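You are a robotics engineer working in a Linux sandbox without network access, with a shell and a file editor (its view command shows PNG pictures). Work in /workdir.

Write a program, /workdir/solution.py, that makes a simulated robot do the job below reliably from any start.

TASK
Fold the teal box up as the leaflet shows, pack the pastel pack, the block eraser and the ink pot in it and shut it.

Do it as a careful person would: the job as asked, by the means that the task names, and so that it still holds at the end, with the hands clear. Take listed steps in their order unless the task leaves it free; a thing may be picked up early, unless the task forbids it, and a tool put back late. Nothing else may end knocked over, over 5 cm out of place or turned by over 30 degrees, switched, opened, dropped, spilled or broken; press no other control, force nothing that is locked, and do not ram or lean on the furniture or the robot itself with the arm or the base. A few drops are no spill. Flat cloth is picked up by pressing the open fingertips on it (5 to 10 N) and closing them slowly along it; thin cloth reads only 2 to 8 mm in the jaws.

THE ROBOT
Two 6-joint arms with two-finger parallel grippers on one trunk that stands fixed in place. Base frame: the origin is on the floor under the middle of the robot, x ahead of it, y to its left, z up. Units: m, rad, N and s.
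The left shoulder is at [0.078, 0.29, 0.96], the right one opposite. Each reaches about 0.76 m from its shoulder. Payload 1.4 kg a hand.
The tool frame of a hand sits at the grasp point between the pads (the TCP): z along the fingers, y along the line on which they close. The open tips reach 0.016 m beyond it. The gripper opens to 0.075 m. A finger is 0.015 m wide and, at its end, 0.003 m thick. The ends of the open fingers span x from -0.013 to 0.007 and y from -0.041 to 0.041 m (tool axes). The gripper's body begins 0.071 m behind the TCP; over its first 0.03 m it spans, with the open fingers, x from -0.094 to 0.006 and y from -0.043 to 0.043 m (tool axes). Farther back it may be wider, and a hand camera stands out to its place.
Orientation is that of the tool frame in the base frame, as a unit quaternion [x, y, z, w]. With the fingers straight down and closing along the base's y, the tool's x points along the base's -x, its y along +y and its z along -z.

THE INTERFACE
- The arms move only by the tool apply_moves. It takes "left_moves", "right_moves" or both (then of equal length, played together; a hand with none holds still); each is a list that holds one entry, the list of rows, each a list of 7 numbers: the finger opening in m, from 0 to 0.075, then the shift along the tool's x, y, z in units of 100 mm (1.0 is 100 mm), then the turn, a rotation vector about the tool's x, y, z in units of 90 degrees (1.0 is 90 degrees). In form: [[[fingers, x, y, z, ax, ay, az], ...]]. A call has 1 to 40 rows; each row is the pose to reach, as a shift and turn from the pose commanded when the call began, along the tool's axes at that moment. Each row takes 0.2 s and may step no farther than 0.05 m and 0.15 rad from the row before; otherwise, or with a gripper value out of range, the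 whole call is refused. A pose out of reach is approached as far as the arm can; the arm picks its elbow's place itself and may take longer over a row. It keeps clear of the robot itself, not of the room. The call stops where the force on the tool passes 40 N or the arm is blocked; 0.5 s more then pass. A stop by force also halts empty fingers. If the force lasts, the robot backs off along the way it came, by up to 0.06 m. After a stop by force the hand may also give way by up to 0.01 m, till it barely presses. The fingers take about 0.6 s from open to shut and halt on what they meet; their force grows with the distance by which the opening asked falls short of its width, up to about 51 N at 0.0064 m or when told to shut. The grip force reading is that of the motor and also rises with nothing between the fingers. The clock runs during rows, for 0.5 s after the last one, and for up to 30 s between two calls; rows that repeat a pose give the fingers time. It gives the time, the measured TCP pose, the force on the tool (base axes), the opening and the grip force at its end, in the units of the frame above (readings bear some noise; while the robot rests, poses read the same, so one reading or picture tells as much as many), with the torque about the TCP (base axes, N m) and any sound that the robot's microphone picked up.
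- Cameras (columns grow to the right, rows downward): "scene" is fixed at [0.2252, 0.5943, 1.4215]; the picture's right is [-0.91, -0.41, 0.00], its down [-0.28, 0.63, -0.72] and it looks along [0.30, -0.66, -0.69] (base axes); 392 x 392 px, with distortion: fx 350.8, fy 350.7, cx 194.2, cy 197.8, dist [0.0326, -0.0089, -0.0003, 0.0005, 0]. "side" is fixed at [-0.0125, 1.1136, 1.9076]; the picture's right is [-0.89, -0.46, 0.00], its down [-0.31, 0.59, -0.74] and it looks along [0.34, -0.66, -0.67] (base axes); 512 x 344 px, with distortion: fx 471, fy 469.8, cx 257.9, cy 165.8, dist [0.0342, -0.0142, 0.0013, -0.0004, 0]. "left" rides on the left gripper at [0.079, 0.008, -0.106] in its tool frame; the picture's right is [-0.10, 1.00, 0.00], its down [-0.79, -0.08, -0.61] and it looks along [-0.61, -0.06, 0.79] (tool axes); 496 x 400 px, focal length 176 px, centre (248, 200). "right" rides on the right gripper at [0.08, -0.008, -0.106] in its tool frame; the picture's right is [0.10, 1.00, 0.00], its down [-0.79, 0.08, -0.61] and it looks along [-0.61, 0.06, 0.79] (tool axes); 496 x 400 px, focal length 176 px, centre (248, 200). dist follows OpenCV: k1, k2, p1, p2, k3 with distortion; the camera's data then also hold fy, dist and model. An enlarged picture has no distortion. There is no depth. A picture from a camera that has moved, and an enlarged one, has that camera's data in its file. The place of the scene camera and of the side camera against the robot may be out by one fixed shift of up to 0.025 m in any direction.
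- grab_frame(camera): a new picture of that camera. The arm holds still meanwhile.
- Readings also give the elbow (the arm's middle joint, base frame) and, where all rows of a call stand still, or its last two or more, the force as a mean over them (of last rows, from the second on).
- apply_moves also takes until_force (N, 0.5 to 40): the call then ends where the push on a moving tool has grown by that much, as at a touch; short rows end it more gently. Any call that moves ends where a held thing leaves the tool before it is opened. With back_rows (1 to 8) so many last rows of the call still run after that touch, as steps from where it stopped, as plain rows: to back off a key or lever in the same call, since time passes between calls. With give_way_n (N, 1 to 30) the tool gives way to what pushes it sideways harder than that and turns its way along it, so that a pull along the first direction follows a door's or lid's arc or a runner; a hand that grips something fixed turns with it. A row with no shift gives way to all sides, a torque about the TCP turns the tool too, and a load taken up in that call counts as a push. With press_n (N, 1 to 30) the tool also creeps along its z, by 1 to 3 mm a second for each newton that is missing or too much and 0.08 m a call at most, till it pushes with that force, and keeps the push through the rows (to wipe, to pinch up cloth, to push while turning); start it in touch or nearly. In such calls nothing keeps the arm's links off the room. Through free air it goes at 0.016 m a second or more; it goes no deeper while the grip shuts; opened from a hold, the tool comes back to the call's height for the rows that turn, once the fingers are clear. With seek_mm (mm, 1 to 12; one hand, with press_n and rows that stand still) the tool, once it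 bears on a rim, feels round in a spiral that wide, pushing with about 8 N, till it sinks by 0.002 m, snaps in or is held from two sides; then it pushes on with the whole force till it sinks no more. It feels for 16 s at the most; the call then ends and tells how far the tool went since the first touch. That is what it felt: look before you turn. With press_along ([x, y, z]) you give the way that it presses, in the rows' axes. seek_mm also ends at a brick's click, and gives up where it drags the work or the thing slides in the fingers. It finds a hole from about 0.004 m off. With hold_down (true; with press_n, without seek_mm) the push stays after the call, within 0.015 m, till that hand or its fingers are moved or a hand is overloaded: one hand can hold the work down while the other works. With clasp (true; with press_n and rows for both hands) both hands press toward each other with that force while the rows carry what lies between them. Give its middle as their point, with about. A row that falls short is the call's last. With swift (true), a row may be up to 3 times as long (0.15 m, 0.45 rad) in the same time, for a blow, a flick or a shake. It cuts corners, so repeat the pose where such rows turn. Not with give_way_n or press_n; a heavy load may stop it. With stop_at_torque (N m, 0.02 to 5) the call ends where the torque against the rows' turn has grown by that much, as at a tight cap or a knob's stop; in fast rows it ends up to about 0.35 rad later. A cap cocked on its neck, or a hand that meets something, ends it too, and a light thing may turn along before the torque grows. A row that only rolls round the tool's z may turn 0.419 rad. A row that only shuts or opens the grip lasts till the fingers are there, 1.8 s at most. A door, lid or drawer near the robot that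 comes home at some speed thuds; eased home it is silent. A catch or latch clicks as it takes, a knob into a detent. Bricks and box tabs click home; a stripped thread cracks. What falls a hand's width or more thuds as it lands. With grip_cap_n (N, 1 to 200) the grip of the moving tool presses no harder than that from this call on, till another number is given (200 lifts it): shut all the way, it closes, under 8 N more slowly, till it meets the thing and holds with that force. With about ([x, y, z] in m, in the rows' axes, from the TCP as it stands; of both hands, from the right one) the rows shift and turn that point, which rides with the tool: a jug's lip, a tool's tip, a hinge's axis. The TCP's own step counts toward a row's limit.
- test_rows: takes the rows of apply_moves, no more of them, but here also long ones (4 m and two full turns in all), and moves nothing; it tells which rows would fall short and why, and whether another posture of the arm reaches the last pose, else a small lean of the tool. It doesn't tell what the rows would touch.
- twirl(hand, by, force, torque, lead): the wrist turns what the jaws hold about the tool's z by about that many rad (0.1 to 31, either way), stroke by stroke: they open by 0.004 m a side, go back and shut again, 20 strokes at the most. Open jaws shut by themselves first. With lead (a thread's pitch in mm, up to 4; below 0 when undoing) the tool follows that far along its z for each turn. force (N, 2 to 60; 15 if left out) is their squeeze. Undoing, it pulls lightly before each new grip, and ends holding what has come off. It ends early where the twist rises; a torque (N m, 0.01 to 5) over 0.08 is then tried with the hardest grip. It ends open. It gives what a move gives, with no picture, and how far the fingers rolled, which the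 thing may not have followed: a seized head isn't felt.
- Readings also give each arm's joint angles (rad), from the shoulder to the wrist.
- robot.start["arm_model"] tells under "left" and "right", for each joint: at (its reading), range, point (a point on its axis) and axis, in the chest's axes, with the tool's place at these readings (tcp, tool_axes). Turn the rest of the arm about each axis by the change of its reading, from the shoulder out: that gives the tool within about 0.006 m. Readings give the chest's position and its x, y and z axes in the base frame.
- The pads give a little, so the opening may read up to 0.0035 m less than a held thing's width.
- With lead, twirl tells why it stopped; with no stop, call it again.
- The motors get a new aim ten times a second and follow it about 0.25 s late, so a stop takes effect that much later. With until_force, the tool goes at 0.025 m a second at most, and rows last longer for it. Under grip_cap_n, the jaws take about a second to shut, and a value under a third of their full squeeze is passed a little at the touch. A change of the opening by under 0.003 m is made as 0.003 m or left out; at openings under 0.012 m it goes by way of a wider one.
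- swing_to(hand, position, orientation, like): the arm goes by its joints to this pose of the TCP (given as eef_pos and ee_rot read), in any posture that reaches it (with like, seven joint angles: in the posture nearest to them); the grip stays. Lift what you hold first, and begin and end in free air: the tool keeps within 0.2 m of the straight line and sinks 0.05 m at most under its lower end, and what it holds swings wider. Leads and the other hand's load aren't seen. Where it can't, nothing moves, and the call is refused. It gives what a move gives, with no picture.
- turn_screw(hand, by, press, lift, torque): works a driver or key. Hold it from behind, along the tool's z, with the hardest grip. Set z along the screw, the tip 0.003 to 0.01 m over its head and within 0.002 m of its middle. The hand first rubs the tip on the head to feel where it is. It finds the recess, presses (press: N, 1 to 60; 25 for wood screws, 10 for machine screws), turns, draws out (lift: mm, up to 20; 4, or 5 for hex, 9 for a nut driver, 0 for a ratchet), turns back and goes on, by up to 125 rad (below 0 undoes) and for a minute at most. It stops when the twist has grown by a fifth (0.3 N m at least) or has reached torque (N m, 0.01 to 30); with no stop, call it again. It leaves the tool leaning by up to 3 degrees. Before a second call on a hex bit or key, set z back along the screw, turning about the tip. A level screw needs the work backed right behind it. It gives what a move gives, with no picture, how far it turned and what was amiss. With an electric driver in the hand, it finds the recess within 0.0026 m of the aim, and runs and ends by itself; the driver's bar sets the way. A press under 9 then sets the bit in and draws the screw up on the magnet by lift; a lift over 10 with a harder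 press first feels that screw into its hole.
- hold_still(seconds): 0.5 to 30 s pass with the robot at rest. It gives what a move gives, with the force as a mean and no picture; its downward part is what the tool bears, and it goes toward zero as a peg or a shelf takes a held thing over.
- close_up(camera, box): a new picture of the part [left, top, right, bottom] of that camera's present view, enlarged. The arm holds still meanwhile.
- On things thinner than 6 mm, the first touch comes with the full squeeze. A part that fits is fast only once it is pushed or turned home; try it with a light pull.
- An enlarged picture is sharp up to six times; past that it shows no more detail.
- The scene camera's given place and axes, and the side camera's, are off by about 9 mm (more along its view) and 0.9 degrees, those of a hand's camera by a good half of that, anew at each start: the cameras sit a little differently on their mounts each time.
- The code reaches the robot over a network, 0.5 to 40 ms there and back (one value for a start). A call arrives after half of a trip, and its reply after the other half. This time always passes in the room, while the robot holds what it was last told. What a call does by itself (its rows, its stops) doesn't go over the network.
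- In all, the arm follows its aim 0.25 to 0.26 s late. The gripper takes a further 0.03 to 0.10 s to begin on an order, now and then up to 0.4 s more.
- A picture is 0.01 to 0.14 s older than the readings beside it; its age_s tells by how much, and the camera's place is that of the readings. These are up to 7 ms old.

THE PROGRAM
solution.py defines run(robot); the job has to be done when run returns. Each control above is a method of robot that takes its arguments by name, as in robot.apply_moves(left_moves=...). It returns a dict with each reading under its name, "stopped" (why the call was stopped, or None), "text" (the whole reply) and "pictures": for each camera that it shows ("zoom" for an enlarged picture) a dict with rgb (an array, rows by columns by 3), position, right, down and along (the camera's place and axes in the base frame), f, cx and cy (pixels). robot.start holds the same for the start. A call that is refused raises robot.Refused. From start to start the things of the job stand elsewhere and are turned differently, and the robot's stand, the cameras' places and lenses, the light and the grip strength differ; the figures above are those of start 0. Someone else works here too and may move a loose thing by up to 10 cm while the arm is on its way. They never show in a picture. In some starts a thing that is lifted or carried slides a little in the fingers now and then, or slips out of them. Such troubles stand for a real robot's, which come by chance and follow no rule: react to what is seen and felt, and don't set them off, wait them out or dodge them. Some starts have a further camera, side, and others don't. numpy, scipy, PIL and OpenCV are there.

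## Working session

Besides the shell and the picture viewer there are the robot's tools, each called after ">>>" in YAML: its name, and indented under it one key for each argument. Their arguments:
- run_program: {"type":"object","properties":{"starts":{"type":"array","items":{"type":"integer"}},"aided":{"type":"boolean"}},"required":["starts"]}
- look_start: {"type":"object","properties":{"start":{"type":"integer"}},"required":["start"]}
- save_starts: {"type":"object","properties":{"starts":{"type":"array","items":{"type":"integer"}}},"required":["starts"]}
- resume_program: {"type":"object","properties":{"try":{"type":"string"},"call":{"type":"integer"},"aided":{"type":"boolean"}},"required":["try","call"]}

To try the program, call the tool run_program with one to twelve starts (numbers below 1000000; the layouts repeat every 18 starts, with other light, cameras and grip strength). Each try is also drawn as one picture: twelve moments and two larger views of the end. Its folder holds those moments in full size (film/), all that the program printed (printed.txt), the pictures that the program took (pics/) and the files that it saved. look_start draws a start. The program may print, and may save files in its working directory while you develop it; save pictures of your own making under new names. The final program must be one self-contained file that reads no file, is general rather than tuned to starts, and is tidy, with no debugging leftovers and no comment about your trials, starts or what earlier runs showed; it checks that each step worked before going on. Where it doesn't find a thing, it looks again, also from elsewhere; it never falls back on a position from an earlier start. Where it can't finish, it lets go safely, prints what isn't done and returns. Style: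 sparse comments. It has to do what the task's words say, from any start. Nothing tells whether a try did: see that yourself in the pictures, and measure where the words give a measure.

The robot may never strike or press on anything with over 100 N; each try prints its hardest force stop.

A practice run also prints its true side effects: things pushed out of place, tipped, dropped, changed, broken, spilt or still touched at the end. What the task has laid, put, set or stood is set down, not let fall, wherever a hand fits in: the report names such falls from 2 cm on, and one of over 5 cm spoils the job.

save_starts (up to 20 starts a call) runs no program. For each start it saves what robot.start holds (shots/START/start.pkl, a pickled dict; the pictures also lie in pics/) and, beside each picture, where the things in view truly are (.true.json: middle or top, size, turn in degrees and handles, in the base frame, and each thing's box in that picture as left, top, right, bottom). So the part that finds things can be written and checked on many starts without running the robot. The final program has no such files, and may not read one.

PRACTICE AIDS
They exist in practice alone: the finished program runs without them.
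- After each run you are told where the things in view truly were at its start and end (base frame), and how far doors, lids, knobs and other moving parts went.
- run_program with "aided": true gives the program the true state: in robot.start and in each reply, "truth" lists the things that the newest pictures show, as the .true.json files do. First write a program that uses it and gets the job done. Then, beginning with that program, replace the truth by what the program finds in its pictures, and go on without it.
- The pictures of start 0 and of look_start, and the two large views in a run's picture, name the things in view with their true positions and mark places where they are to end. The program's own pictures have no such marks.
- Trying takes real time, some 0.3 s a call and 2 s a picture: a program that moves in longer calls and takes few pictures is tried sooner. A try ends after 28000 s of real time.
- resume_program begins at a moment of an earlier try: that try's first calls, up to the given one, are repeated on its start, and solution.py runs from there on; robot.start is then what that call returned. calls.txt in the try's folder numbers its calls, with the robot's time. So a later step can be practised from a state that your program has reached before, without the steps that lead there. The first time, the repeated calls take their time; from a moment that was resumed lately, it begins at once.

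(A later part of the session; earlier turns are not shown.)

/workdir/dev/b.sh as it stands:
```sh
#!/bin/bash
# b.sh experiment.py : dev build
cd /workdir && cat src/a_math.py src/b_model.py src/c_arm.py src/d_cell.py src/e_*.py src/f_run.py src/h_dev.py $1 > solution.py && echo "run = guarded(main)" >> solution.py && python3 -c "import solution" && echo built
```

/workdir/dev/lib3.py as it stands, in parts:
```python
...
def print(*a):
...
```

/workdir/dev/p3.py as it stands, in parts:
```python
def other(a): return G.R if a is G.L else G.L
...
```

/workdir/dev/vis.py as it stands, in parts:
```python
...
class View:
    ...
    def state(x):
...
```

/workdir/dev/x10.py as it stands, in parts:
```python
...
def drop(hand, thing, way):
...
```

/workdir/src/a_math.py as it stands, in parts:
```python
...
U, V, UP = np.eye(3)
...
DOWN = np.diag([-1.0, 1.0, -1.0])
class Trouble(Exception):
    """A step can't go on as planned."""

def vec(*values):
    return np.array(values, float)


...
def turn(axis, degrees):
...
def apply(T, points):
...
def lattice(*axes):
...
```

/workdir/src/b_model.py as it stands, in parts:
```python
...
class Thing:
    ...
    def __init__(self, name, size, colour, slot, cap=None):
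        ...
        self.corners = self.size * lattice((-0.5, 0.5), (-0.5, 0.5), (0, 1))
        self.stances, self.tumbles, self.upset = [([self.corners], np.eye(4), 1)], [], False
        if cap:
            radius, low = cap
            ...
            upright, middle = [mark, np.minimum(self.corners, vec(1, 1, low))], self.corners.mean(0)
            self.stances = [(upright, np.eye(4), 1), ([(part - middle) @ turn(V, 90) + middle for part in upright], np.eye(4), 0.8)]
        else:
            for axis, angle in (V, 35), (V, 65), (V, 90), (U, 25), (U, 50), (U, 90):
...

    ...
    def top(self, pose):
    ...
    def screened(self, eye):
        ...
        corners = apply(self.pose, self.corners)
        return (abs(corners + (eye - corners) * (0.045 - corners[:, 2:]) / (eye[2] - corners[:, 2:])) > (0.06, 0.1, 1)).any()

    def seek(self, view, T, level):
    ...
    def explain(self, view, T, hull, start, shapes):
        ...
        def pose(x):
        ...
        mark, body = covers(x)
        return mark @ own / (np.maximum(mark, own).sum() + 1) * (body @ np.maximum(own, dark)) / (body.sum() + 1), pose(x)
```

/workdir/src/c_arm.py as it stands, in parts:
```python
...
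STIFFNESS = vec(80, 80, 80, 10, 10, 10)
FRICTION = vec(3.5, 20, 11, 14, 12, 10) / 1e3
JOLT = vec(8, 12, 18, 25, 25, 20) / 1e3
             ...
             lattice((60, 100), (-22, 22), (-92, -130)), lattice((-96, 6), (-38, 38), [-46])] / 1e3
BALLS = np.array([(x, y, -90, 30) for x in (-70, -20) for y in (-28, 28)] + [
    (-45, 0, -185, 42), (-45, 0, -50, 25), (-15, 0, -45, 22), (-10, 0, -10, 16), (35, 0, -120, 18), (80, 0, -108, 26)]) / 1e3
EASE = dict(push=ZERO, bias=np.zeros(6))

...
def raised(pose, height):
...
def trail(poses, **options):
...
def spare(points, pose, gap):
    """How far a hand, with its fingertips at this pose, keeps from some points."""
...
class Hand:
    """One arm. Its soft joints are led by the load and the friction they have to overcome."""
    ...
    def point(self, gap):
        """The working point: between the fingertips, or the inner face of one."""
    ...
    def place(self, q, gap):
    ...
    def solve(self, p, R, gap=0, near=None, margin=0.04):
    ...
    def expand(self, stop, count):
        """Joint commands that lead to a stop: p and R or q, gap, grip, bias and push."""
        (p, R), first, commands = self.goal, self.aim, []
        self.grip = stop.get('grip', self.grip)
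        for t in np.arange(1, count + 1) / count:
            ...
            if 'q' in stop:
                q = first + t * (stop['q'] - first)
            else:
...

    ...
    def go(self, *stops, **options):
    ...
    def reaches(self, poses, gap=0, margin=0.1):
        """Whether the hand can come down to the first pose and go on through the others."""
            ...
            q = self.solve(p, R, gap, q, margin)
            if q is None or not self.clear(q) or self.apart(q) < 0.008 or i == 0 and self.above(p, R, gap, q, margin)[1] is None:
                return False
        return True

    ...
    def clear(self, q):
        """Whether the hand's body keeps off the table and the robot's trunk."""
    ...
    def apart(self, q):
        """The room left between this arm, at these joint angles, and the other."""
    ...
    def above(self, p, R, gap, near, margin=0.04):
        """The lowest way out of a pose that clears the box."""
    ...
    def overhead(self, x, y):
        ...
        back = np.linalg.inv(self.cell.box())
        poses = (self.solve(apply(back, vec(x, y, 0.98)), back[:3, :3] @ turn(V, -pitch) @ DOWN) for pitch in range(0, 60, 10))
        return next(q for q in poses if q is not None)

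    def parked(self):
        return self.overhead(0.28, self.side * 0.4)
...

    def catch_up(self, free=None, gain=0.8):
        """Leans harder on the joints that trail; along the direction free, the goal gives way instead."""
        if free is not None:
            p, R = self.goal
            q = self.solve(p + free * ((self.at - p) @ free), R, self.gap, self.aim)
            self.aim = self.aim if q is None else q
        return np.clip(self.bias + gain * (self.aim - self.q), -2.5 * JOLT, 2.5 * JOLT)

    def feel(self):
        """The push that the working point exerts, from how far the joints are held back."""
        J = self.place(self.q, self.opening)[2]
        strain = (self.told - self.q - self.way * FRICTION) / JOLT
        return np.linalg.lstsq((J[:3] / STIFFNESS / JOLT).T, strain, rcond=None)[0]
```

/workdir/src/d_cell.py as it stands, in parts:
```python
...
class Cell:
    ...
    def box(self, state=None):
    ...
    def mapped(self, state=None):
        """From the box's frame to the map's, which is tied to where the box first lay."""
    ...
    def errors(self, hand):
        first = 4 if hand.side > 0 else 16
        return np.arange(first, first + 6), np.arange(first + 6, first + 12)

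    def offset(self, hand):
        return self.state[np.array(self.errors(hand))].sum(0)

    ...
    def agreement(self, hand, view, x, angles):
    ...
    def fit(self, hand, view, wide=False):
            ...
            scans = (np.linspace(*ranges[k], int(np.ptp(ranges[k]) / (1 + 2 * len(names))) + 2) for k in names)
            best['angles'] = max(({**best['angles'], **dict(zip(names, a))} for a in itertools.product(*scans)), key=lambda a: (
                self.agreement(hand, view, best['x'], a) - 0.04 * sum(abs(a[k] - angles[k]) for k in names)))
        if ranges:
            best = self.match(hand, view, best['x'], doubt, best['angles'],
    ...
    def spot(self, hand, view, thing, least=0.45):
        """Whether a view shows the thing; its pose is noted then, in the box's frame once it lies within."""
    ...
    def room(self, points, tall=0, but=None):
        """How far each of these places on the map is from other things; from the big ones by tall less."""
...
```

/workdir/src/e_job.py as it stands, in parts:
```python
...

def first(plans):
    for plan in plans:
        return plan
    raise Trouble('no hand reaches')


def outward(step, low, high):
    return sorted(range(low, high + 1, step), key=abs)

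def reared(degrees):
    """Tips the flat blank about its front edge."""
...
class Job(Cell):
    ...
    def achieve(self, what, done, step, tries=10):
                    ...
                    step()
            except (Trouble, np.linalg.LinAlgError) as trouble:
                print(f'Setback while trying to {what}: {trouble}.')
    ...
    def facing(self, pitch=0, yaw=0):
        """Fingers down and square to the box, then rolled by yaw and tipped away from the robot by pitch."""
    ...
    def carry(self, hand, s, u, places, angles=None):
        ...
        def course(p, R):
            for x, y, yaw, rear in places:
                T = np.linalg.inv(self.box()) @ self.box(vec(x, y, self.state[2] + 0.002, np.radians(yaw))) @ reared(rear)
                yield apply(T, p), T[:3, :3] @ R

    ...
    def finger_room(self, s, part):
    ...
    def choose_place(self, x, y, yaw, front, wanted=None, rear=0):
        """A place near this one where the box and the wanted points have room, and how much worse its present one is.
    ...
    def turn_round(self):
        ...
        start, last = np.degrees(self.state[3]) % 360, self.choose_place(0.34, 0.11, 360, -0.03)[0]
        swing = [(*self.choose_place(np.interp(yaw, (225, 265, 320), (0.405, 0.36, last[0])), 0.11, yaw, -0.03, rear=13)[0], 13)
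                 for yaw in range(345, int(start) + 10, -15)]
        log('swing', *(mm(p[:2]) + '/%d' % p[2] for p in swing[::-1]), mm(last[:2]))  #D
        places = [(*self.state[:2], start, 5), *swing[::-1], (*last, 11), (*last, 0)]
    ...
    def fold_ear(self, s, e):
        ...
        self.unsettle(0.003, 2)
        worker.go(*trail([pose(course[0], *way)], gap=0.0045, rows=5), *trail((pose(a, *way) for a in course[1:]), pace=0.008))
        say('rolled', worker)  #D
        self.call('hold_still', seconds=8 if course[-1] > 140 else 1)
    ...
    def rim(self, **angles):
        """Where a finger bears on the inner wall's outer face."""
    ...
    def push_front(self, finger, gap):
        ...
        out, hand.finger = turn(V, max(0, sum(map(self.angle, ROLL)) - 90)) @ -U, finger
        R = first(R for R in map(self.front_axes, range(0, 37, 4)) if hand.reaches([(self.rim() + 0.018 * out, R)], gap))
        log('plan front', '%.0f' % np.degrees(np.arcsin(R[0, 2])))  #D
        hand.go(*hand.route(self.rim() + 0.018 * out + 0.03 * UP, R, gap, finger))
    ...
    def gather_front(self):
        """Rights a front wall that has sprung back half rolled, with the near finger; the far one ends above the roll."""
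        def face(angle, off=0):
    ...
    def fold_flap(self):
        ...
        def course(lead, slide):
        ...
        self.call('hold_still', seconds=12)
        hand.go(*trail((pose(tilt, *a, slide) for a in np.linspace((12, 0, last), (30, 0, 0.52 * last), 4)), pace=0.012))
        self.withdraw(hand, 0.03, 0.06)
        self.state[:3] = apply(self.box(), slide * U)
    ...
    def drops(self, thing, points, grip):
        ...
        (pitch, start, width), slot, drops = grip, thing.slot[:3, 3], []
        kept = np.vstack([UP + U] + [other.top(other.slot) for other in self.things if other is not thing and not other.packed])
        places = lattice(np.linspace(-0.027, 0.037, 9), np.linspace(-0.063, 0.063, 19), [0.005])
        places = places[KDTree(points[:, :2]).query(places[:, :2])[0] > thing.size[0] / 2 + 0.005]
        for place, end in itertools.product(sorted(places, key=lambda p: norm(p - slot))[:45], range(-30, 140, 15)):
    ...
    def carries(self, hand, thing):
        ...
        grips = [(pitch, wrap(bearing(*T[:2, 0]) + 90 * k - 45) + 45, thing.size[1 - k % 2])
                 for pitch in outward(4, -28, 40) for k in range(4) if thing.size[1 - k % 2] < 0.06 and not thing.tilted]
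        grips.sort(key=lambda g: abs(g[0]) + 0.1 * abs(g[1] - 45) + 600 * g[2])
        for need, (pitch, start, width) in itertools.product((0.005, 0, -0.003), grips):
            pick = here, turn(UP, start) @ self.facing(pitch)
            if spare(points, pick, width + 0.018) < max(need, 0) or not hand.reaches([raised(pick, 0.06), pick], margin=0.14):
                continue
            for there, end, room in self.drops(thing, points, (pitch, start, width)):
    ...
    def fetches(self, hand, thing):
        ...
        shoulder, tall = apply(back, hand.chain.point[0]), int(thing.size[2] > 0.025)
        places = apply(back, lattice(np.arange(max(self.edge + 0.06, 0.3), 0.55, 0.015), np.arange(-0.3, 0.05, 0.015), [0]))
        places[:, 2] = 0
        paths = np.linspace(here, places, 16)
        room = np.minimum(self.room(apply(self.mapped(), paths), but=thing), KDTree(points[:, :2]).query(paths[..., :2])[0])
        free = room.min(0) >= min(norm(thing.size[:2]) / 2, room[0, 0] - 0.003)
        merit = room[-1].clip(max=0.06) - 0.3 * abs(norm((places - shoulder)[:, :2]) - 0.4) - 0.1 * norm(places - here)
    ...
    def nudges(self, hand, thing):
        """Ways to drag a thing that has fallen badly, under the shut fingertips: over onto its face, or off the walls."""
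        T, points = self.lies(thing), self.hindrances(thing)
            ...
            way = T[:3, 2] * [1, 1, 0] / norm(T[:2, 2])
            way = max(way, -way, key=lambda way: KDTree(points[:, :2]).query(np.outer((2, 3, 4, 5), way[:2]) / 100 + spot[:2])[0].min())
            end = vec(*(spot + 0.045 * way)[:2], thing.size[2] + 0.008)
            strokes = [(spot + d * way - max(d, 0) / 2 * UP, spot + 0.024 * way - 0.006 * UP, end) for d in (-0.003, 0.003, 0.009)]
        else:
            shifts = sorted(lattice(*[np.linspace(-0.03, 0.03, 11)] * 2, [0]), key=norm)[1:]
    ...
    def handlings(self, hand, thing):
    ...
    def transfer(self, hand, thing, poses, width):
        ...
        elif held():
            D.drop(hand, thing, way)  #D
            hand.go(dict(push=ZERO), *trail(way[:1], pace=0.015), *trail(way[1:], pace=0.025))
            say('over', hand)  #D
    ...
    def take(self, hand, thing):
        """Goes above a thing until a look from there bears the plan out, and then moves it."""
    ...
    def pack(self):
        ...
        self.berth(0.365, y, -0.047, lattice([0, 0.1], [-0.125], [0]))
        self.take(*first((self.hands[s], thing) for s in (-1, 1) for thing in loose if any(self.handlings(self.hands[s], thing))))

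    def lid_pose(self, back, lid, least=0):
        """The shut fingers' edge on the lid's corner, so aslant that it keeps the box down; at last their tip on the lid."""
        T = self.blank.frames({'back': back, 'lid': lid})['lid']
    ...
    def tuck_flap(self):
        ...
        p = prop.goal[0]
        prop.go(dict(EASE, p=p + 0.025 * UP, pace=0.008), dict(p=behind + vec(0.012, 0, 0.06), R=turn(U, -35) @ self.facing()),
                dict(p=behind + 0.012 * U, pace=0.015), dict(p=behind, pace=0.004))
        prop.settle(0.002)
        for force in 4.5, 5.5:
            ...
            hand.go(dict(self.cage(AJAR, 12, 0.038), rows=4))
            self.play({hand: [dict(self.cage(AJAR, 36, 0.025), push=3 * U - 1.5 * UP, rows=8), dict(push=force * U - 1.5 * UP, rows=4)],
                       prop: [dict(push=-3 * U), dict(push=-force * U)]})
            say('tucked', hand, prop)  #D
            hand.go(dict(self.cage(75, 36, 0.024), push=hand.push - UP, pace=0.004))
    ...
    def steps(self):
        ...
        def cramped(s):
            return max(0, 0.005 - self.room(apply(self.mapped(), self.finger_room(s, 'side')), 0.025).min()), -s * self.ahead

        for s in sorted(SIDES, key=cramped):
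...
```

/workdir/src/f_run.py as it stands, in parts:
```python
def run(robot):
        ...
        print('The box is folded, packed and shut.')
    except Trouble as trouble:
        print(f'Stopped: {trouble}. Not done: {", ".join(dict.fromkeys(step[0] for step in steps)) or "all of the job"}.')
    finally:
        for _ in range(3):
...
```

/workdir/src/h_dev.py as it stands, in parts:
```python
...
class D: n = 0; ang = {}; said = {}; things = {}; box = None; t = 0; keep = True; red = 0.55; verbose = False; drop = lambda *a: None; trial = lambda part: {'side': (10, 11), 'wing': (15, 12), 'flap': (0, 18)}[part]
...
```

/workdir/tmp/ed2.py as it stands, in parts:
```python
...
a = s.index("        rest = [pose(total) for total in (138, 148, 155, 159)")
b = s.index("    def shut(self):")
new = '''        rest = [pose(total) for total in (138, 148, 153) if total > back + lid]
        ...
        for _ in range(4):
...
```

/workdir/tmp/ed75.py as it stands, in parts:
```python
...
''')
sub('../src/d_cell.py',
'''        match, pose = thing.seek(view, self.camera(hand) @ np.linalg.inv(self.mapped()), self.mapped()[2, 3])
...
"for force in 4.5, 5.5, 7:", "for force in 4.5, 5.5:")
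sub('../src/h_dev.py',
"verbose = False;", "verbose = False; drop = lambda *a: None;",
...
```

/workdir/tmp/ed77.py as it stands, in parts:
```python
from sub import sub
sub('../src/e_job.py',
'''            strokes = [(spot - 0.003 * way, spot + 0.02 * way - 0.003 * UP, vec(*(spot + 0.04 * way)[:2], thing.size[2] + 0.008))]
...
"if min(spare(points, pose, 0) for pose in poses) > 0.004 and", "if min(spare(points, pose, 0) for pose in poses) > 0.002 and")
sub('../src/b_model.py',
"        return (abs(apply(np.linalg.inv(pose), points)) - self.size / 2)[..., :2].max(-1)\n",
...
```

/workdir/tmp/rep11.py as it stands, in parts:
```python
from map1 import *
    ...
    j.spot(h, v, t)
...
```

```bash
cd /workdir/tmp; cat > ed78.py <<'EOF'
from sub import sub
sub('../src/b_model.py',
"            self.stances = [(upright, np.eye(4), 1), ([(part - middle) @ turn(V, 90) + middle for part in upright], np.eye(4), 0.8)]\n",
"            lying = [(part - middle) @ turn(V, 90) + middle for part in upright]\n            self.stances = [(upright, np.eye(4), 1), (lying, np.eye(4), 0.8)]\n",
"        self.stances, self.tumbles, self.upset = [([self.corners], np.eye(4), 1)], [], False\n",
"        # Ways to lie: the shapes that show, their tilt and their odds. Tumbles count only once it is upset.\n        self.stances, self.tumbles, self.upset = [([self.corners], np.eye(4), 1)], [], False\n",
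"        return (abs(corners + (eye - corners) * (0.045 - corners[:, 2:]) / (eye[2] - corners[:, 2:])) > (0.06, 0.1, 1)).any()\n",
"        at_rim = corners + (eye - corners) * (0.045 - corners[:, 2:]) / (eye[2] - corners[:, 2:])\n        return (abs(at_rim) > (0.06, 0.1, 1)).any()\n",
"        return mark @ own / (np.maximum(mark, own).sum() + 1) * (body @ np.maximum(own, dark)) / (body.sum() + 1), pose(x)\n",
"        overlap = mark @ own / (np.maximum(mark, own).sum() + 1)\n        return overlap * (body @ np.maximum(own, dark)) / (body.sum() + 1), pose(x)\n")
sub('../src/c_arm.py',
'''BALLS = np.array([(x, y, -90, 30) for x in (-70, -20) for y in (-28, 28)] + [
    (-45, 0, -185, 42), (-45, 0, -50, 25), (-15, 0, -45, 22), (-10, 0, -10, 16), (35, 0, -120, 18), (80, 0, -108, 26)]) / 1e3
''', '''BALLS = np.array([*lattice((-70, -20), (-28, 28), [-90], [30]), (-45, 0, -185, 42), (-45, 0, -50, 25),
                  (-15, 0, -45, 22), (-10, 0, -10, 16), (35, 0, -120, 18), (80, 0, -108, 26)]) / 1e3
''',
'''            if q is None or not self.clear(q) or self.apart(q) < 0.008 or i == 0 and self.above(p, R, gap, q, margin)[1] is None:
                return False
''', '''            if q is None or not self.clear(q) or self.apart(q) < 0.008:
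                return False
            if i == 0 and self.above(p, R, gap, q, margin)[1] is None:
                return False
''',
'''        poses = (self.solve(apply(back, vec(x, y, 0.98)), back[:3, :3] @ turn(V, -pitch) @ DOWN) for pitch in range(0, 60, 10))
        return next(q for q in poses if q is not None)
''', '''        poses = (self.solve(apply(back, vec(x, y, 0.98)), back[:3, :3] @ turn(V, -pitch) @ DOWN)
                 for pitch in range(0, 60, 10))
        return first(q for q in poses if q is not None)
''',
'''    def catch_up(self, free=None, gain=0.8):
        """Leans harder on the joints that trail; along the direction free, the goal gives way instead."""
        if free is not None:
            p, R = self.goal
            q = self.solve(p + free * ((self.at - p) @ free), R, self.gap, self.aim)
            self.aim = self.aim if q is None else q
''', '''    def catch_up(self, gain=0.8):
        """A bias that leans harder on the joints that trail."""
''',
'''
    def feel(self):
        """The push that the working point exerts, from how far the joints are held back."""
        J = self.place(self.q, self.opening)[2]
        strain = (self.told - self.q - self.way * FRICTION) / JOLT
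        return np.linalg.lstsq((J[:3] / STIFFNESS / JOLT).T, strain, rcond=None)[0]
''', '',
'''        (p, R), first, commands = self.goal, self.aim, []
''', '''        (p, R), start, commands = self.goal, self.aim, []
''',
"q = first + t * (stop['q'] - first)", "q = start + t * (stop['q'] - start)")
open('../src/h_dev.py', 'a').write('''def feel(self):
    J = self.place(self.q, self.opening)[2]
    return np.linalg.lstsq((J[:3] / STIFFNESS / JOLT).T, (self.told - self.q - self.way * FRICTION) / JOLT, rcond=None)[0]
Hand.feel = feel
''')
sub('../src/d_cell.py',
'''        first = 4 if hand.side > 0 else 16
        return np.arange(first, first + 6), np.arange(first + 6, first + 12)
''', '''        """Where in the state a hand's lasting and local errors are."""
        return np.arange(12).reshape(2, 6) + (4 if hand.side > 0 else 16)
''',
"return self.state[np.array(self.errors(hand))].sum(0)", "return self.state[self.errors(hand)].sum(0)",
'''            best['angles'] = max(({**best['angles'], **dict(zip(names, a))} for a in itertools.product(*scans)), key=lambda a: (
                self.agreement(hand, view, best['x'], a) - 0.04 * sum(abs(a[k] - angles[k]) for k in names)))
''', '''            options = ({**best['angles'], **dict(zip(names, a))} for a in itertools.product(*scans))
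            best['angles'] = max(options, key=lambda a: (
                self.agreement(hand, view, best['x'], a) - 0.04 * sum(abs(a[k] - angles[k]) for k in names)))
''')
sub('../src/a_math.py',
'''def vec(*values):''', '''def first(plans):
    for plan in plans:
        return plan
    raise Trouble('no hand reaches')


def vec(*values):''')
sub('../src/e_job.py',
'''def first(plans):
    for plan in plans:
        return plan
    raise Trouble('no hand reaches')


''', '',
"except (Trouble, np.linalg.LinAlgError) as trouble:", "except (Trouble, ValueError) as trouble:",
'''                T = np.linalg.inv(self.box()) @ self.box(vec(x, y, self.state[2] + 0.002, np.radians(yaw))) @ reared(rear)
''', '''                there = self.box(vec(x, y, self.state[2] + 0.002, np.radians(yaw)))
                T = np.linalg.inv(self.box()) @ there @ reared(rear)
''',
'''        swing = [(*self.choose_place(np.interp(yaw, (225, 265, 320), (0.405, 0.36, last[0])), 0.11, yaw, -0.03, rear=13)[0], 13)
                 for yaw in range(345, int(start) + 10, -15)]
''', '''        yaws = range(345, int(start) + 10, -15)
        swing = [(*self.choose_place(x, 0.11, yaw, -0.03, rear=13)[0], 13)
                 for x, yaw in zip(np.interp(yaws, (225, 265, 320), (0.405, 0.36, last[0])), yaws)]
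''',
"gap=0.0045, rows=5), *trail((pose(a, *way) for a in course[1:]), pace=0.008))", "gap=0.0045, rows=5),\n                  *trail((pose(a, *way) for a in course[1:]), pace=0.008))",
"        R = first(R for R in map(self.front_axes, range(0, 37, 4)) if hand.reaches([(self.rim() + 0.018 * out, R)], gap))\n",
"        options = map(self.front_axes, range(0, 37, 4))\n        R = first(R for R in options if hand.reaches([(self.rim() + 0.018 * out, R)], gap))\n",
"Rights a front wall that has sprung back half rolled, with the near finger; the far one ends above the roll.", "Rights a half rolled front wall that has sprung back, with the near finger; the far one ends above it.",
"        hand.go(*trail((pose(tilt, *a, slide) for a in np.linspace((12, 0, last), (30, 0, 0.52 * last), 4)), pace=0.012))\n",
"        springing = np.linspace((12, 0, last), (30, 0, 0.52 * last), 4)\n        hand.go(*trail((pose(tilt, *a, slide) for a in springing), pace=0.012))\n",
"        kept = np.vstack([UP + U] + [other.top(other.slot) for other in self.things if other is not thing and not other.packed])\n",
"        waiting = [other for other in self.things if other is not thing and not other.packed]\n        kept = np.vstack([UP + U] + [other.top(other.slot) for other in waiting])\n",
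"                 for pitch in outward(4, -28, 40) for k in range(4) if thing.size[1 - k % 2] < 0.06 and not thing.tilted]\n",
"                 for pitch in outward(4, -28, 40) for k in range(4)\n                 if thing.size[1 - k % 2] < 0.06 and not thing.tilted]\n",
"            if spare(points, pick, width + 0.018) < max(need, 0) or not hand.reaches([raised(pick, 0.06), pick], margin=0.14):\n",
"            cramped = spare(points, pick, width + 0.018) < max(need, 0)\n            if cramped or not hand.reaches([raised(pick, 0.06), pick], margin=0.14):\n",
"        places = apply(back, lattice(np.arange(max(self.edge + 0.06, 0.3), 0.55, 0.015), np.arange(-0.3, 0.05, 0.015), [0]))\n        places[:, 2] = 0\n",
"        handy = np.arange(max(self.edge + 0.06, 0.3), 0.55, 0.015), np.arange(-0.3, 0.05, 0.015)\n        places = apply(back, lattice(*handy, [0])) * [1, 1, 0]\n",
"        room = np.minimum(self.room(apply(self.mapped(), paths), but=thing), KDTree(points[:, :2]).query(paths[..., :2])[0])\n",
"        room = np.minimum(self.room(apply(self.mapped(), paths), but=thing), aloof(paths, points))\n",
"places = places[KDTree(points[:, :2]).query(places[:, :2])[0] > thing.size[0] / 2 + 0.005]", "places = places[aloof(places, points) > thing.size[0] / 2 + 0.005]",
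"def reared(degrees):", 'def aloof(places, points):\n    """How far, seen from above, each place is from the nearest point."""\n    return KDTree(points[:, :2]).query(places[..., :2])[0]\n\n\ndef reared(degrees):',
"Ways to drag a thing that has fallen badly, under the shut fingertips: over onto its face, or off the walls.", "Ways to drag a thing that fell badly under the shut fingertips: over onto its face, or off the walls.",
"key=lambda way: KDTree(points[:, :2]).query(np.outer((2, 3, 4, 5), way[:2]) / 100 + spot[:2])[0].min())", "key=lambda way: aloof(np.linspace(0.02 * way, 0.05 * way, 4) + spot, points).min())",
"spot + 0.024 * way - 0.006 * UP, end) for d in (-0.003, 0.003, 0.009)]", "spot + 0.024 * way - 0.006 * UP, end)\n                       for d in (-0.003, 0.003, 0.009)]",
"        self.take(*first((self.hands[s], thing) for s in (-1, 1) for thing in loose if any(self.handlings(self.hands[s], thing))))\n",
"        pairs = itertools.product((self.hands[-1], self.hands[1]), loose)\n        self.take(*first(pair for pair in pairs if any(self.handlings(*pair))))\n",
"The shut fingers' edge on the lid's corner, so aslant that it keeps the box down; at last their tip on the lid.", "The shut fingers' edge on the lid's corner, so aslant that it keeps the box down; at last their tip on it.",
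"        prop.go(dict(EASE, p=p + 0.025 * UP, pace=0.008), dict(p=behind + vec(0.012, 0, 0.06), R=turn(U, -35) @ self.facing()),\n",
"        prop.go(dict(EASE, p=p + 0.025 * UP, pace=0.008),\n                dict(p=behind + vec(0.012, 0, 0.06), R=turn(U, -35) @ self.facing()),\n",
"rows=8), dict(push=force * U - 1.5 * UP, rows=4)],\n", "rows=8),\n                              dict(push=force * U - 1.5 * UP, rows=4)],\n",
"            return max(0, 0.005 - self.room(apply(self.mapped(), self.finger_room(s, 'side')), 0.025).min()), -s * self.ahead\n",
"            room = self.room(apply(self.mapped(), self.finger_room(s, 'side')), 0.025).min()\n            return max(0, 0.005 - room), -s * self.ahead\n",
"            D.drop(hand, thing, way)  #D\n", "            D.drop(hand, thing, way)  #D\n")
sub('../src/f_run.py',
'''    except Trouble as trouble:
        print(f'Stopped: {trouble}. Not done: {", ".join(dict.fromkeys(step[0] for step in steps)) or "all of the job"}.')
''', '''    except (Trouble, ValueError) as trouble:
        left = ', '.join(dict.fromkeys(step[0] for step in steps))
        print(f'Stopped: {trouble}. Not done: {left or "all of the job"}.')
''')
EOF
python3 ed78.py; cd ..; grep -n "catch_up(" src/*.py | grep -v "catch_up()" ; dev/b.sh dev/m1.py; cd tmp; python3 rep11.py; timeout 500 python3 dry3.py "[4, 8]" | tail -12; cd ..; python3 dev/final.py
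```

```text
src/c_arm.py:293:    def catch_up(self, gain=0.8):
src/e_job.py:405:        bias = hand.catch_up(gain=0.5)
built
551 True False ['0,-91,45', '-1,-64,39', '-2,-43,25'] [ 0.  0. -1.] 90
676 True False ['16,-95,40', '16,-68,34', '16,-47,25'] [ 0.14  0.   -0.99] 90
757 False False ['3,-119,48', '1,-145,42', '0,-166,25'] [ 0.  0. -1.] 90
773 False False ['9,-108,45', '8,-135,39', '8,-156,25'] [ 0.  0. -1.] 90
unused [] []
1921 lines; long: 0Traceback (most recent call last):
  File "/workdir/tmp/dry3.py", line 33, in <module>
    j = get(s); j.__class__ = Full; j.th = truth(s); j.was = {}
  File "/workdir/tmp/map2.py", line 5, in get
    return restore(Job, r, pickle.loads(pickle.dumps(B[s])))
  File "/workdir/solution.py", line 2045, in restore
    for t, p in zip(cell.things, d.get('things', [])): t.pose, t.packed, t.stowed, t.upset = (*p, False)[:4]
                                                       ^^^^^^^^^^^^^^^^^^^^^^^^^^^^^^^^^^^
ValueError: not enough values to unpack (expected 4, got 3)
```

```bash
cd /workdir; sed -i 's/(\*p, False)\[:4\]/(*p, False, False)[:4]/' src/h_dev.py; dev/b.sh dev/m1.py; cd tmp; timeout 500 python3 dry3.py "[4, 8]" | tail -12; timeout 60 python3 dry.py "(0.365,)" ears | tail -4 | cut -c1-200; cd ..; python3 dev/final.py; python3 -c "import solution"; cp solution.py tmp/final_073.py
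```

```text
built
== 4 edge 0.320
   ack the things 99/55 berth 365,120 0.0 gain 0.196; 9; 6; pastel pack 6 45 -22/0 0/0 -3,-49
   ack the things 99/99 13; ink pot 6 32 26/32 90/32 -3,56
   ack the things 99/60 block eraser 3 0 -232/39 -232/39 45,-225; 5; block eraser 6 28 -232/12 90/12 5,7
== 8 edge 0.195
   ack the things 99/12 berth 365,100 0.0 gain 0.056; pastel pack 3 0 -48/0 -48/0 -20,-160; 6; pastel pack 6 45 -48/0 0/0 -3,-49
   ack the things 99/74 8; block eraser 6 28 14/4 0/4 -3,7
   ack the things 99/99 5; ink pot 6 32 65/12 75/12 -11,49
== ears
0.365 16/6 150,150,125,75      20/20 150,150,125,100    17/6 150,150,100,100    
unused [] []
1921 lines; long: 0
```

>>> run_program:
  starts: [108,109,110,111,112,113,114,115,116,117,118,119]

```text
start 108: the program ran to its end; ended at 1013 s after 474 calls; force stops 0; side effects: none; picture: runs/073_start108/film.png
truly, at the start (base frame, m): teal box middle [0.411, 0.104, 0.741], turned -85.0 degrees; pastel pack middle [0.433, -0.11, 0.748], turned -36.0 degrees; teal box inside top [0.413, 0.104, 0.743], turned -85.0 degrees; block eraser middle [0.319, -0.12, 0.748], turned 38.0 degrees; ink pot middle [0.638, -0.056, 0.755], turned 167.0 degrees; teal box wall top middle [0.301, 0.094, 0.741], turned to -0.0 degrees (shut 90.0, open 0.0); teal box front wall middle [0.326, 0.096, 0.741], turned to -0.0 degrees (shut 90.0, open 0.0); teal box inner wall middle [0.276, 0.092, 0.741], turned to 0.0 degrees (shut 90.0, open 0.0); teal box right front ear middle [0.334, -0.026, 0.741], turned to -0.0 degrees (shut 90.0, open 0.0); teal box left front ear middle [0.313, 0.219, 0.741], turned to -0.0 degrees (shut 90.0, open 0.0); teal box left side middle [0.4, 0.227, 0.741], turned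 to 0.0 degrees (shut 90.0, open 0.0); teal box right side middle [0.422, -0.019, 0.741], turned to 0.0 degrees (shut 90.0, open 0.0); teal box back wall middle [0.496, 0.111, 0.741], turned to -0.0 degrees (shut 90.0, open 0.0); teal box left back ear middle [0.485, 0.234, 0.741], turned to 0.0 degrees (shut 90.0, open 0.0); teal box right back ear middle [0.506, -0.011, 0.741], turned to 0.0 degrees (shut 90.0, open 0.0); teal box lid middle [0.577, 0.118, 0.741], turned to -0.0 degrees (shut 90.0, open 0.0)
truly, at the end (base frame, m): teal box middle [0.357, 0.112, 0.741], turned -88.0 degrees; pastel pack middle [0.356, 0.063, 0.751], turned -88.0 degrees; teal box inside top [0.359, 0.112, 0.743], turned -88.0 degrees; block eraser middle [0.354, 0.122, 0.751], turned -88.0 degrees; ink pot middle [0.35, 0.171, 0.758], turned -89.0 degrees; folded red t-shirt middle [0.445, 0.42, 0.771], turned -89.0 degrees; teal box left lid wing middle [0.358, 0.209, 0.776], turned to 90.4 degrees (shut 90.0, open 0.0); folded red t-shirt middle [0.455, 0.424, 0.75], turned -91.0 degrees; teal box left side middle [0.355, 0.214, 0.763], turned to 89.0 degrees (shut 90.0, open 0.0); teal box left front ear middle [0.294, 0.185, 0.763], turned to 89.5 degrees (shut 90.0, open 0.0); teal box left back ear middle [0.416, 0.191, 0.763], turned to 89.2 degrees (shut 90.0, open 0.0); teal box wall top middle [0.296, 0.11, 0.785], turned to 85.1 degrees (shut 90.0, open 0.0); teal box lid flap middle [0.305, 0.111, 0.781], turned to 90.4 degrees (shut 90.0, open 0.0); teal box lid middle [0.365, 0.112, 0.791], turned to 86.9 degrees (shut 90.0, open 0.0); teal box front wall middle [0.293, 0.11, 0.763], turned to 89.3 degrees (shut 90.0, open 0.0); teal box inner wall middle [0.3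, 0.11, 0.764], turned to 94.0 degrees (shut 90.0, open 0.0)
truly, parts that move: teal box wall top turns from 90 (shut) to 0 (open) degrees: -0 at the start, -0 to 96.7 on the way, 85.1 at the end; teal box front wall turns from 90 (shut) to 0 (open) degrees: -0 at the start, -0 to 91.5 on the way, 89.3 at the end; teal box inner wall turns from 90 (shut) to 0 (open) degrees: 0 at the start, 0 to 110 on the way, 94 at the end; teal box right front ear turns from 90 (shut) to 0 (open) degrees: -0 at the start, -2.5 to 144.6 on the way, 89.5 at the end; teal box left front ear turns from 90 (shut) to 0 (open) degrees: -0 at the start, -2.4 to 146.1 on the way, 89.5 at the end; teal box left side turns from 90 (shut) to 0 (open) degrees: 0 at the start, 0 to 135.5 on the way, 89 at the end; teal box right side turns from 90 (shut) to 0 (open) degrees: 0 at the start, 0 to 135.6 on the way, 88.8 at the end; teal box back wall turns from 90 (shut) to 0 (open) degrees: -0 at the start, -0.3 to 90.6 on the way, 86.4 at the end
The box is folded, packed and shut.

start 109: the program ran to its end; ended at 1098 s after 534 calls; force stops 0; side effects: none; picture: runs/073_start109/film.png
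truly, at the start (base frame, m): teal box middle [0.458, 0.07, 0.741], turned -98.0 degrees; pastel pack middle [0.592, -0.158, 0.748], turned 8.0 degrees; teal box inside top [0.459, 0.07, 0.743], turned -98.0 degrees; block eraser middle [0.444, -0.137, 0.748], turned -69.0 degrees; ink pot middle [0.689, -0.136, 0.755], turned -34.0 degrees; teal box inner wall middle [0.324, 0.088, 0.741], turned to 0.0 degrees (shut 90.0, open 0.0); teal box wall top middle [0.348, 0.085, 0.741], turned to -0.0 degrees (shut 90.0, open 0.0); teal box front wall middle [0.373, 0.081, 0.741], turned to -0.0 degrees (shut 90.0, open 0.0); teal box left front ear middle [0.387, 0.204, 0.741], turned to -0.0 degrees (shut 90.0, open 0.0); teal box right front ear middle [0.354, -0.04, 0.741], turned to -0.0 degrees (shut 90.0, open 0.0); teal box left side middle [0.474, 0.192, 0.741], turned to 0.0 degrees (shut 90.0, open 0.0); teal box right side middle [0.441, -0.052, 0.741], turned to 0.0 degrees (shut 90.0, open 0.0); teal box back wall middle [0.543, 0.059, 0.741], turned to -0.0 degrees (shut 90.0, open 0.0); teal box left back ear middle [0.558, 0.181, 0.741], turned to 0.0 degrees (shut 90.0, open 0.0); teal box right back ear middle [0.526, -0.063, 0.741], turned to 0.0 degrees (shut 90.0, open 0.0); folded red t-shirt middle [0.495, 0.37, 0.771], turned -89.0 degrees
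truly, at the end (base frame, m): teal box middle [0.361, 0.104, 0.741], turned -86.0 degrees; pastel pack middle [0.364, 0.055, 0.751], turned -86.0 degrees; teal box inside top [0.363, 0.104, 0.743], turned -86.0 degrees; block eraser middle [0.363, 0.108, 0.751], turned -86.0 degrees; ink pot middle [0.353, 0.148, 0.758], turned 4.0 degrees; teal box left lid wing middle [0.359, 0.201, 0.771], turned to 89.8 degrees (shut 90.0, open 0.0); teal box left side middle [0.355, 0.205, 0.763], turned to 89.2 degrees (shut 90.0, open 0.0); folded red t-shirt middle [0.495, 0.37, 0.771], turned -89.0 degrees; teal box left front ear middle [0.296, 0.174, 0.763], turned to 89.5 degrees (shut 90.0, open 0.0); folded red t-shirt middle [0.505, 0.374, 0.75], turned -91.0 degrees; teal box left back ear middle [0.417, 0.185, 0.763], turned to 89.3 degrees (shut 90.0, open 0.0); teal box wall top middle [0.3, 0.1, 0.785], turned to 85.9 degrees (shut 90.0, open 0.0); teal box lid middle [0.369, 0.104, 0.786], turned to 91.2 degrees (shut 90.0, open 0.0); teal box lid flap middle [0.309, 0.1, 0.771], turned to 87.9 degrees (shut 90.0, open 0.0); teal box inner wall middle [0.304, 0.1, 0.764], turned to 93.1 degrees (shut 90.0, open 0.0); teal box front wall middle [0.297, 0.099, 0.763], turned to 89.3 degrees (shut 90.0, open 0.0)
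truly, parts that move: teal box inner wall turns from 90 (shut) to 0 (open) degrees: 0 at the start, 0 to 109.6 on the way, 93.1 at the end; teal box wall top turns from 90 (shut) to 0 (open) degrees: -0 at the start, -0 to 94.8 on the way, 85.9 at the end; teal box front wall turns from 90 (shut) to 0 (open) degrees: -0 at the start, -0 to 91.5 on the way, 89.3 at the end; teal box left front ear turns from 90 (shut) to 0 (open) degrees: -0 at the start, -1.5 to 146.3 on the way, 89.5 at the end; teal box right front ear turns from 90 (shut) to 0 (open) degrees: -0 at the start, -4.1 to 143.9 on the way, 89.5 at the end; teal box left side turns from 90 (shut) to 0 (open) degrees: 0 at the start, 0 to 135 on the way, 89.2 at the end; teal box right side turns from 90 (shut) to 0 (open) degrees: 0 at the start, 0 to 136.4 on the way, 89 at the end; teal box back wall turns from 90 (shut) to 0 (open) degrees: -0 at the start, -0.5 to 90.6 on the way, 86.9 at the end
The box is folded, packed and shut.

start 110: the program ran to its end; ended at 1054 s after 512 calls; force stops 0; side effects: none; picture: runs/073_start110/film.png
truly, at the start (base frame, m): teal box middle [0.408, 0.099, 0.741], turned -61.0 degrees; pastel pack middle [0.295, -0.12, 0.748], turned -59.0 degrees; teal box inside top [0.41, 0.1, 0.743], turned -61.0 degrees; block eraser middle [0.523, -0.106, 0.748], turned -145.0 degrees; ink pot middle [0.588, -0.108, 0.755], turned -59.0 degrees; teal box left front ear middle [0.272, 0.163, 0.741], turned to -0.0 degrees (shut 90.0, open 0.0); teal box front wall middle [0.334, 0.057, 0.741], turned to -0.0 degrees (shut 90.0, open 0.0); teal box wall top middle [0.312, 0.045, 0.741], turned to -0.0 degrees (shut 90.0, open 0.0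); teal box left side middle [0.348, 0.206, 0.741], turned to 0.0 degrees (shut 90.0, open 0.0); teal box inner wall middle [0.291, 0.033, 0.741], turned to 0.0 degrees (shut 90.0, open 0.0); teal box right front ear middle [0.392, -0.051, 0.741], turned to -0.0 degrees (shut 90.0, open 0.0); teal box left back ear middle [0.422, 0.248, 0.741], turned to 0.0 degrees (shut 90.0, open 0.0); teal box back wall middle [0.483, 0.141, 0.741], turned to -0.0 degrees (shut 90.0, open 0.0); teal box right side middle [0.469, -0.008, 0.741], turned to 0.0 degrees (shut 90.0, open 0.0); teal box left lid wing middle [0.5, 0.28, 0.741], turned to 0.0 degrees (shut 90.0, open 0.0); teal box lid middle [0.553, 0.18, 0.741], turned to -0.0 degrees (shut 90.0, open 0.0)
truly, at the end (base frame, m): teal box middle [0.364, 0.097, 0.741], turned -90.0 degrees; pastel pack middle [0.362, 0.049, 0.751], turned -90.0 degrees; teal box inside top [0.366, 0.097, 0.743], turned -90.0 degrees; block eraser middle [0.375, 0.104, 0.751], turned 105.0 degrees; ink pot middle [0.363, 0.156, 0.758], turned 0.0 degrees; folded red t-shirt middle [0.445, 0.42, 0.771], turned -89.0 degrees; folded red t-shirt middle [0.455, 0.424, 0.75], turned -91.0 degrees; teal box left lid wing middle [0.368, 0.194, 0.77], turned to 90.8 degrees (shut 90.0, open 0.0); teal box left side middle [0.364, 0.199, 0.763], turned to 89.0 degrees (shut 90.0, open 0.0); teal box left front ear middle [0.303, 0.172, 0.763], turned to 89.5 degrees (shut 90.0, open 0.0); teal box left back ear middle [0.425, 0.175, 0.763], turned to 89.3 degrees (shut 90.0, open 0.0); teal box wall top middle [0.303, 0.097, 0.785], turned to 86.1 degrees (shut 90.0, open 0.0); teal box lid middle [0.371, 0.097, 0.786], turned to 91.8 degrees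 (shut 90.0, open 0.0); teal box lid flap middle [0.311, 0.097, 0.77], turned to 87.4 degrees (shut 90.0, open 0.0); teal box inner wall middle [0.307, 0.097, 0.764], turned to 92.9 degrees (shut 90.0, open 0.0); teal box front wall middle [0.3, 0.097, 0.763], turned to 89.3 degrees (shut 90.0, open 0.0)
truly, parts that move: teal box left front ear turns from 90 (shut) to 0 (open) degrees: -0 at the start, -0 to 146.7 on the way, 89.5 at the end; teal box front wall turns from 90 (shut) to 0 (open) degrees: -0 at the start, -0 to 91.6 on the way, 89.3 at the end; teal box wall top turns from 90 (shut) to 0 (open) degrees: -0 at the start, -0 to 95.3 on the way, 86.1 at the end; teal box left side turns from 90 (shut) to 0 (open) degrees: 0 at the start, 0 to 132.9 on the way, 89 at the end; teal box inner wall turns from 90 (shut) to 0 (open) degrees: 0 at the start, 0 to 111 on the way, 92.9 at the end; teal box right front ear turns from 90 (shut) to 0 (open) degrees: -0 at the start, -3 to 146.7 on the way, 89.5 at the end; teal box left back ear turns from 90 (shut) to 0 (open) degrees: 0 at the start, 0 to 144.9 on the way, 89.3 at the end; teal box back wall turns from 90 (shut) to 0 (open) degrees: -0 at the start, -0.9 to 90.6 on the way, 87 at the end
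Setback while trying to fold in the right wing: a move was cut short.
The box is folded, packed and shut.

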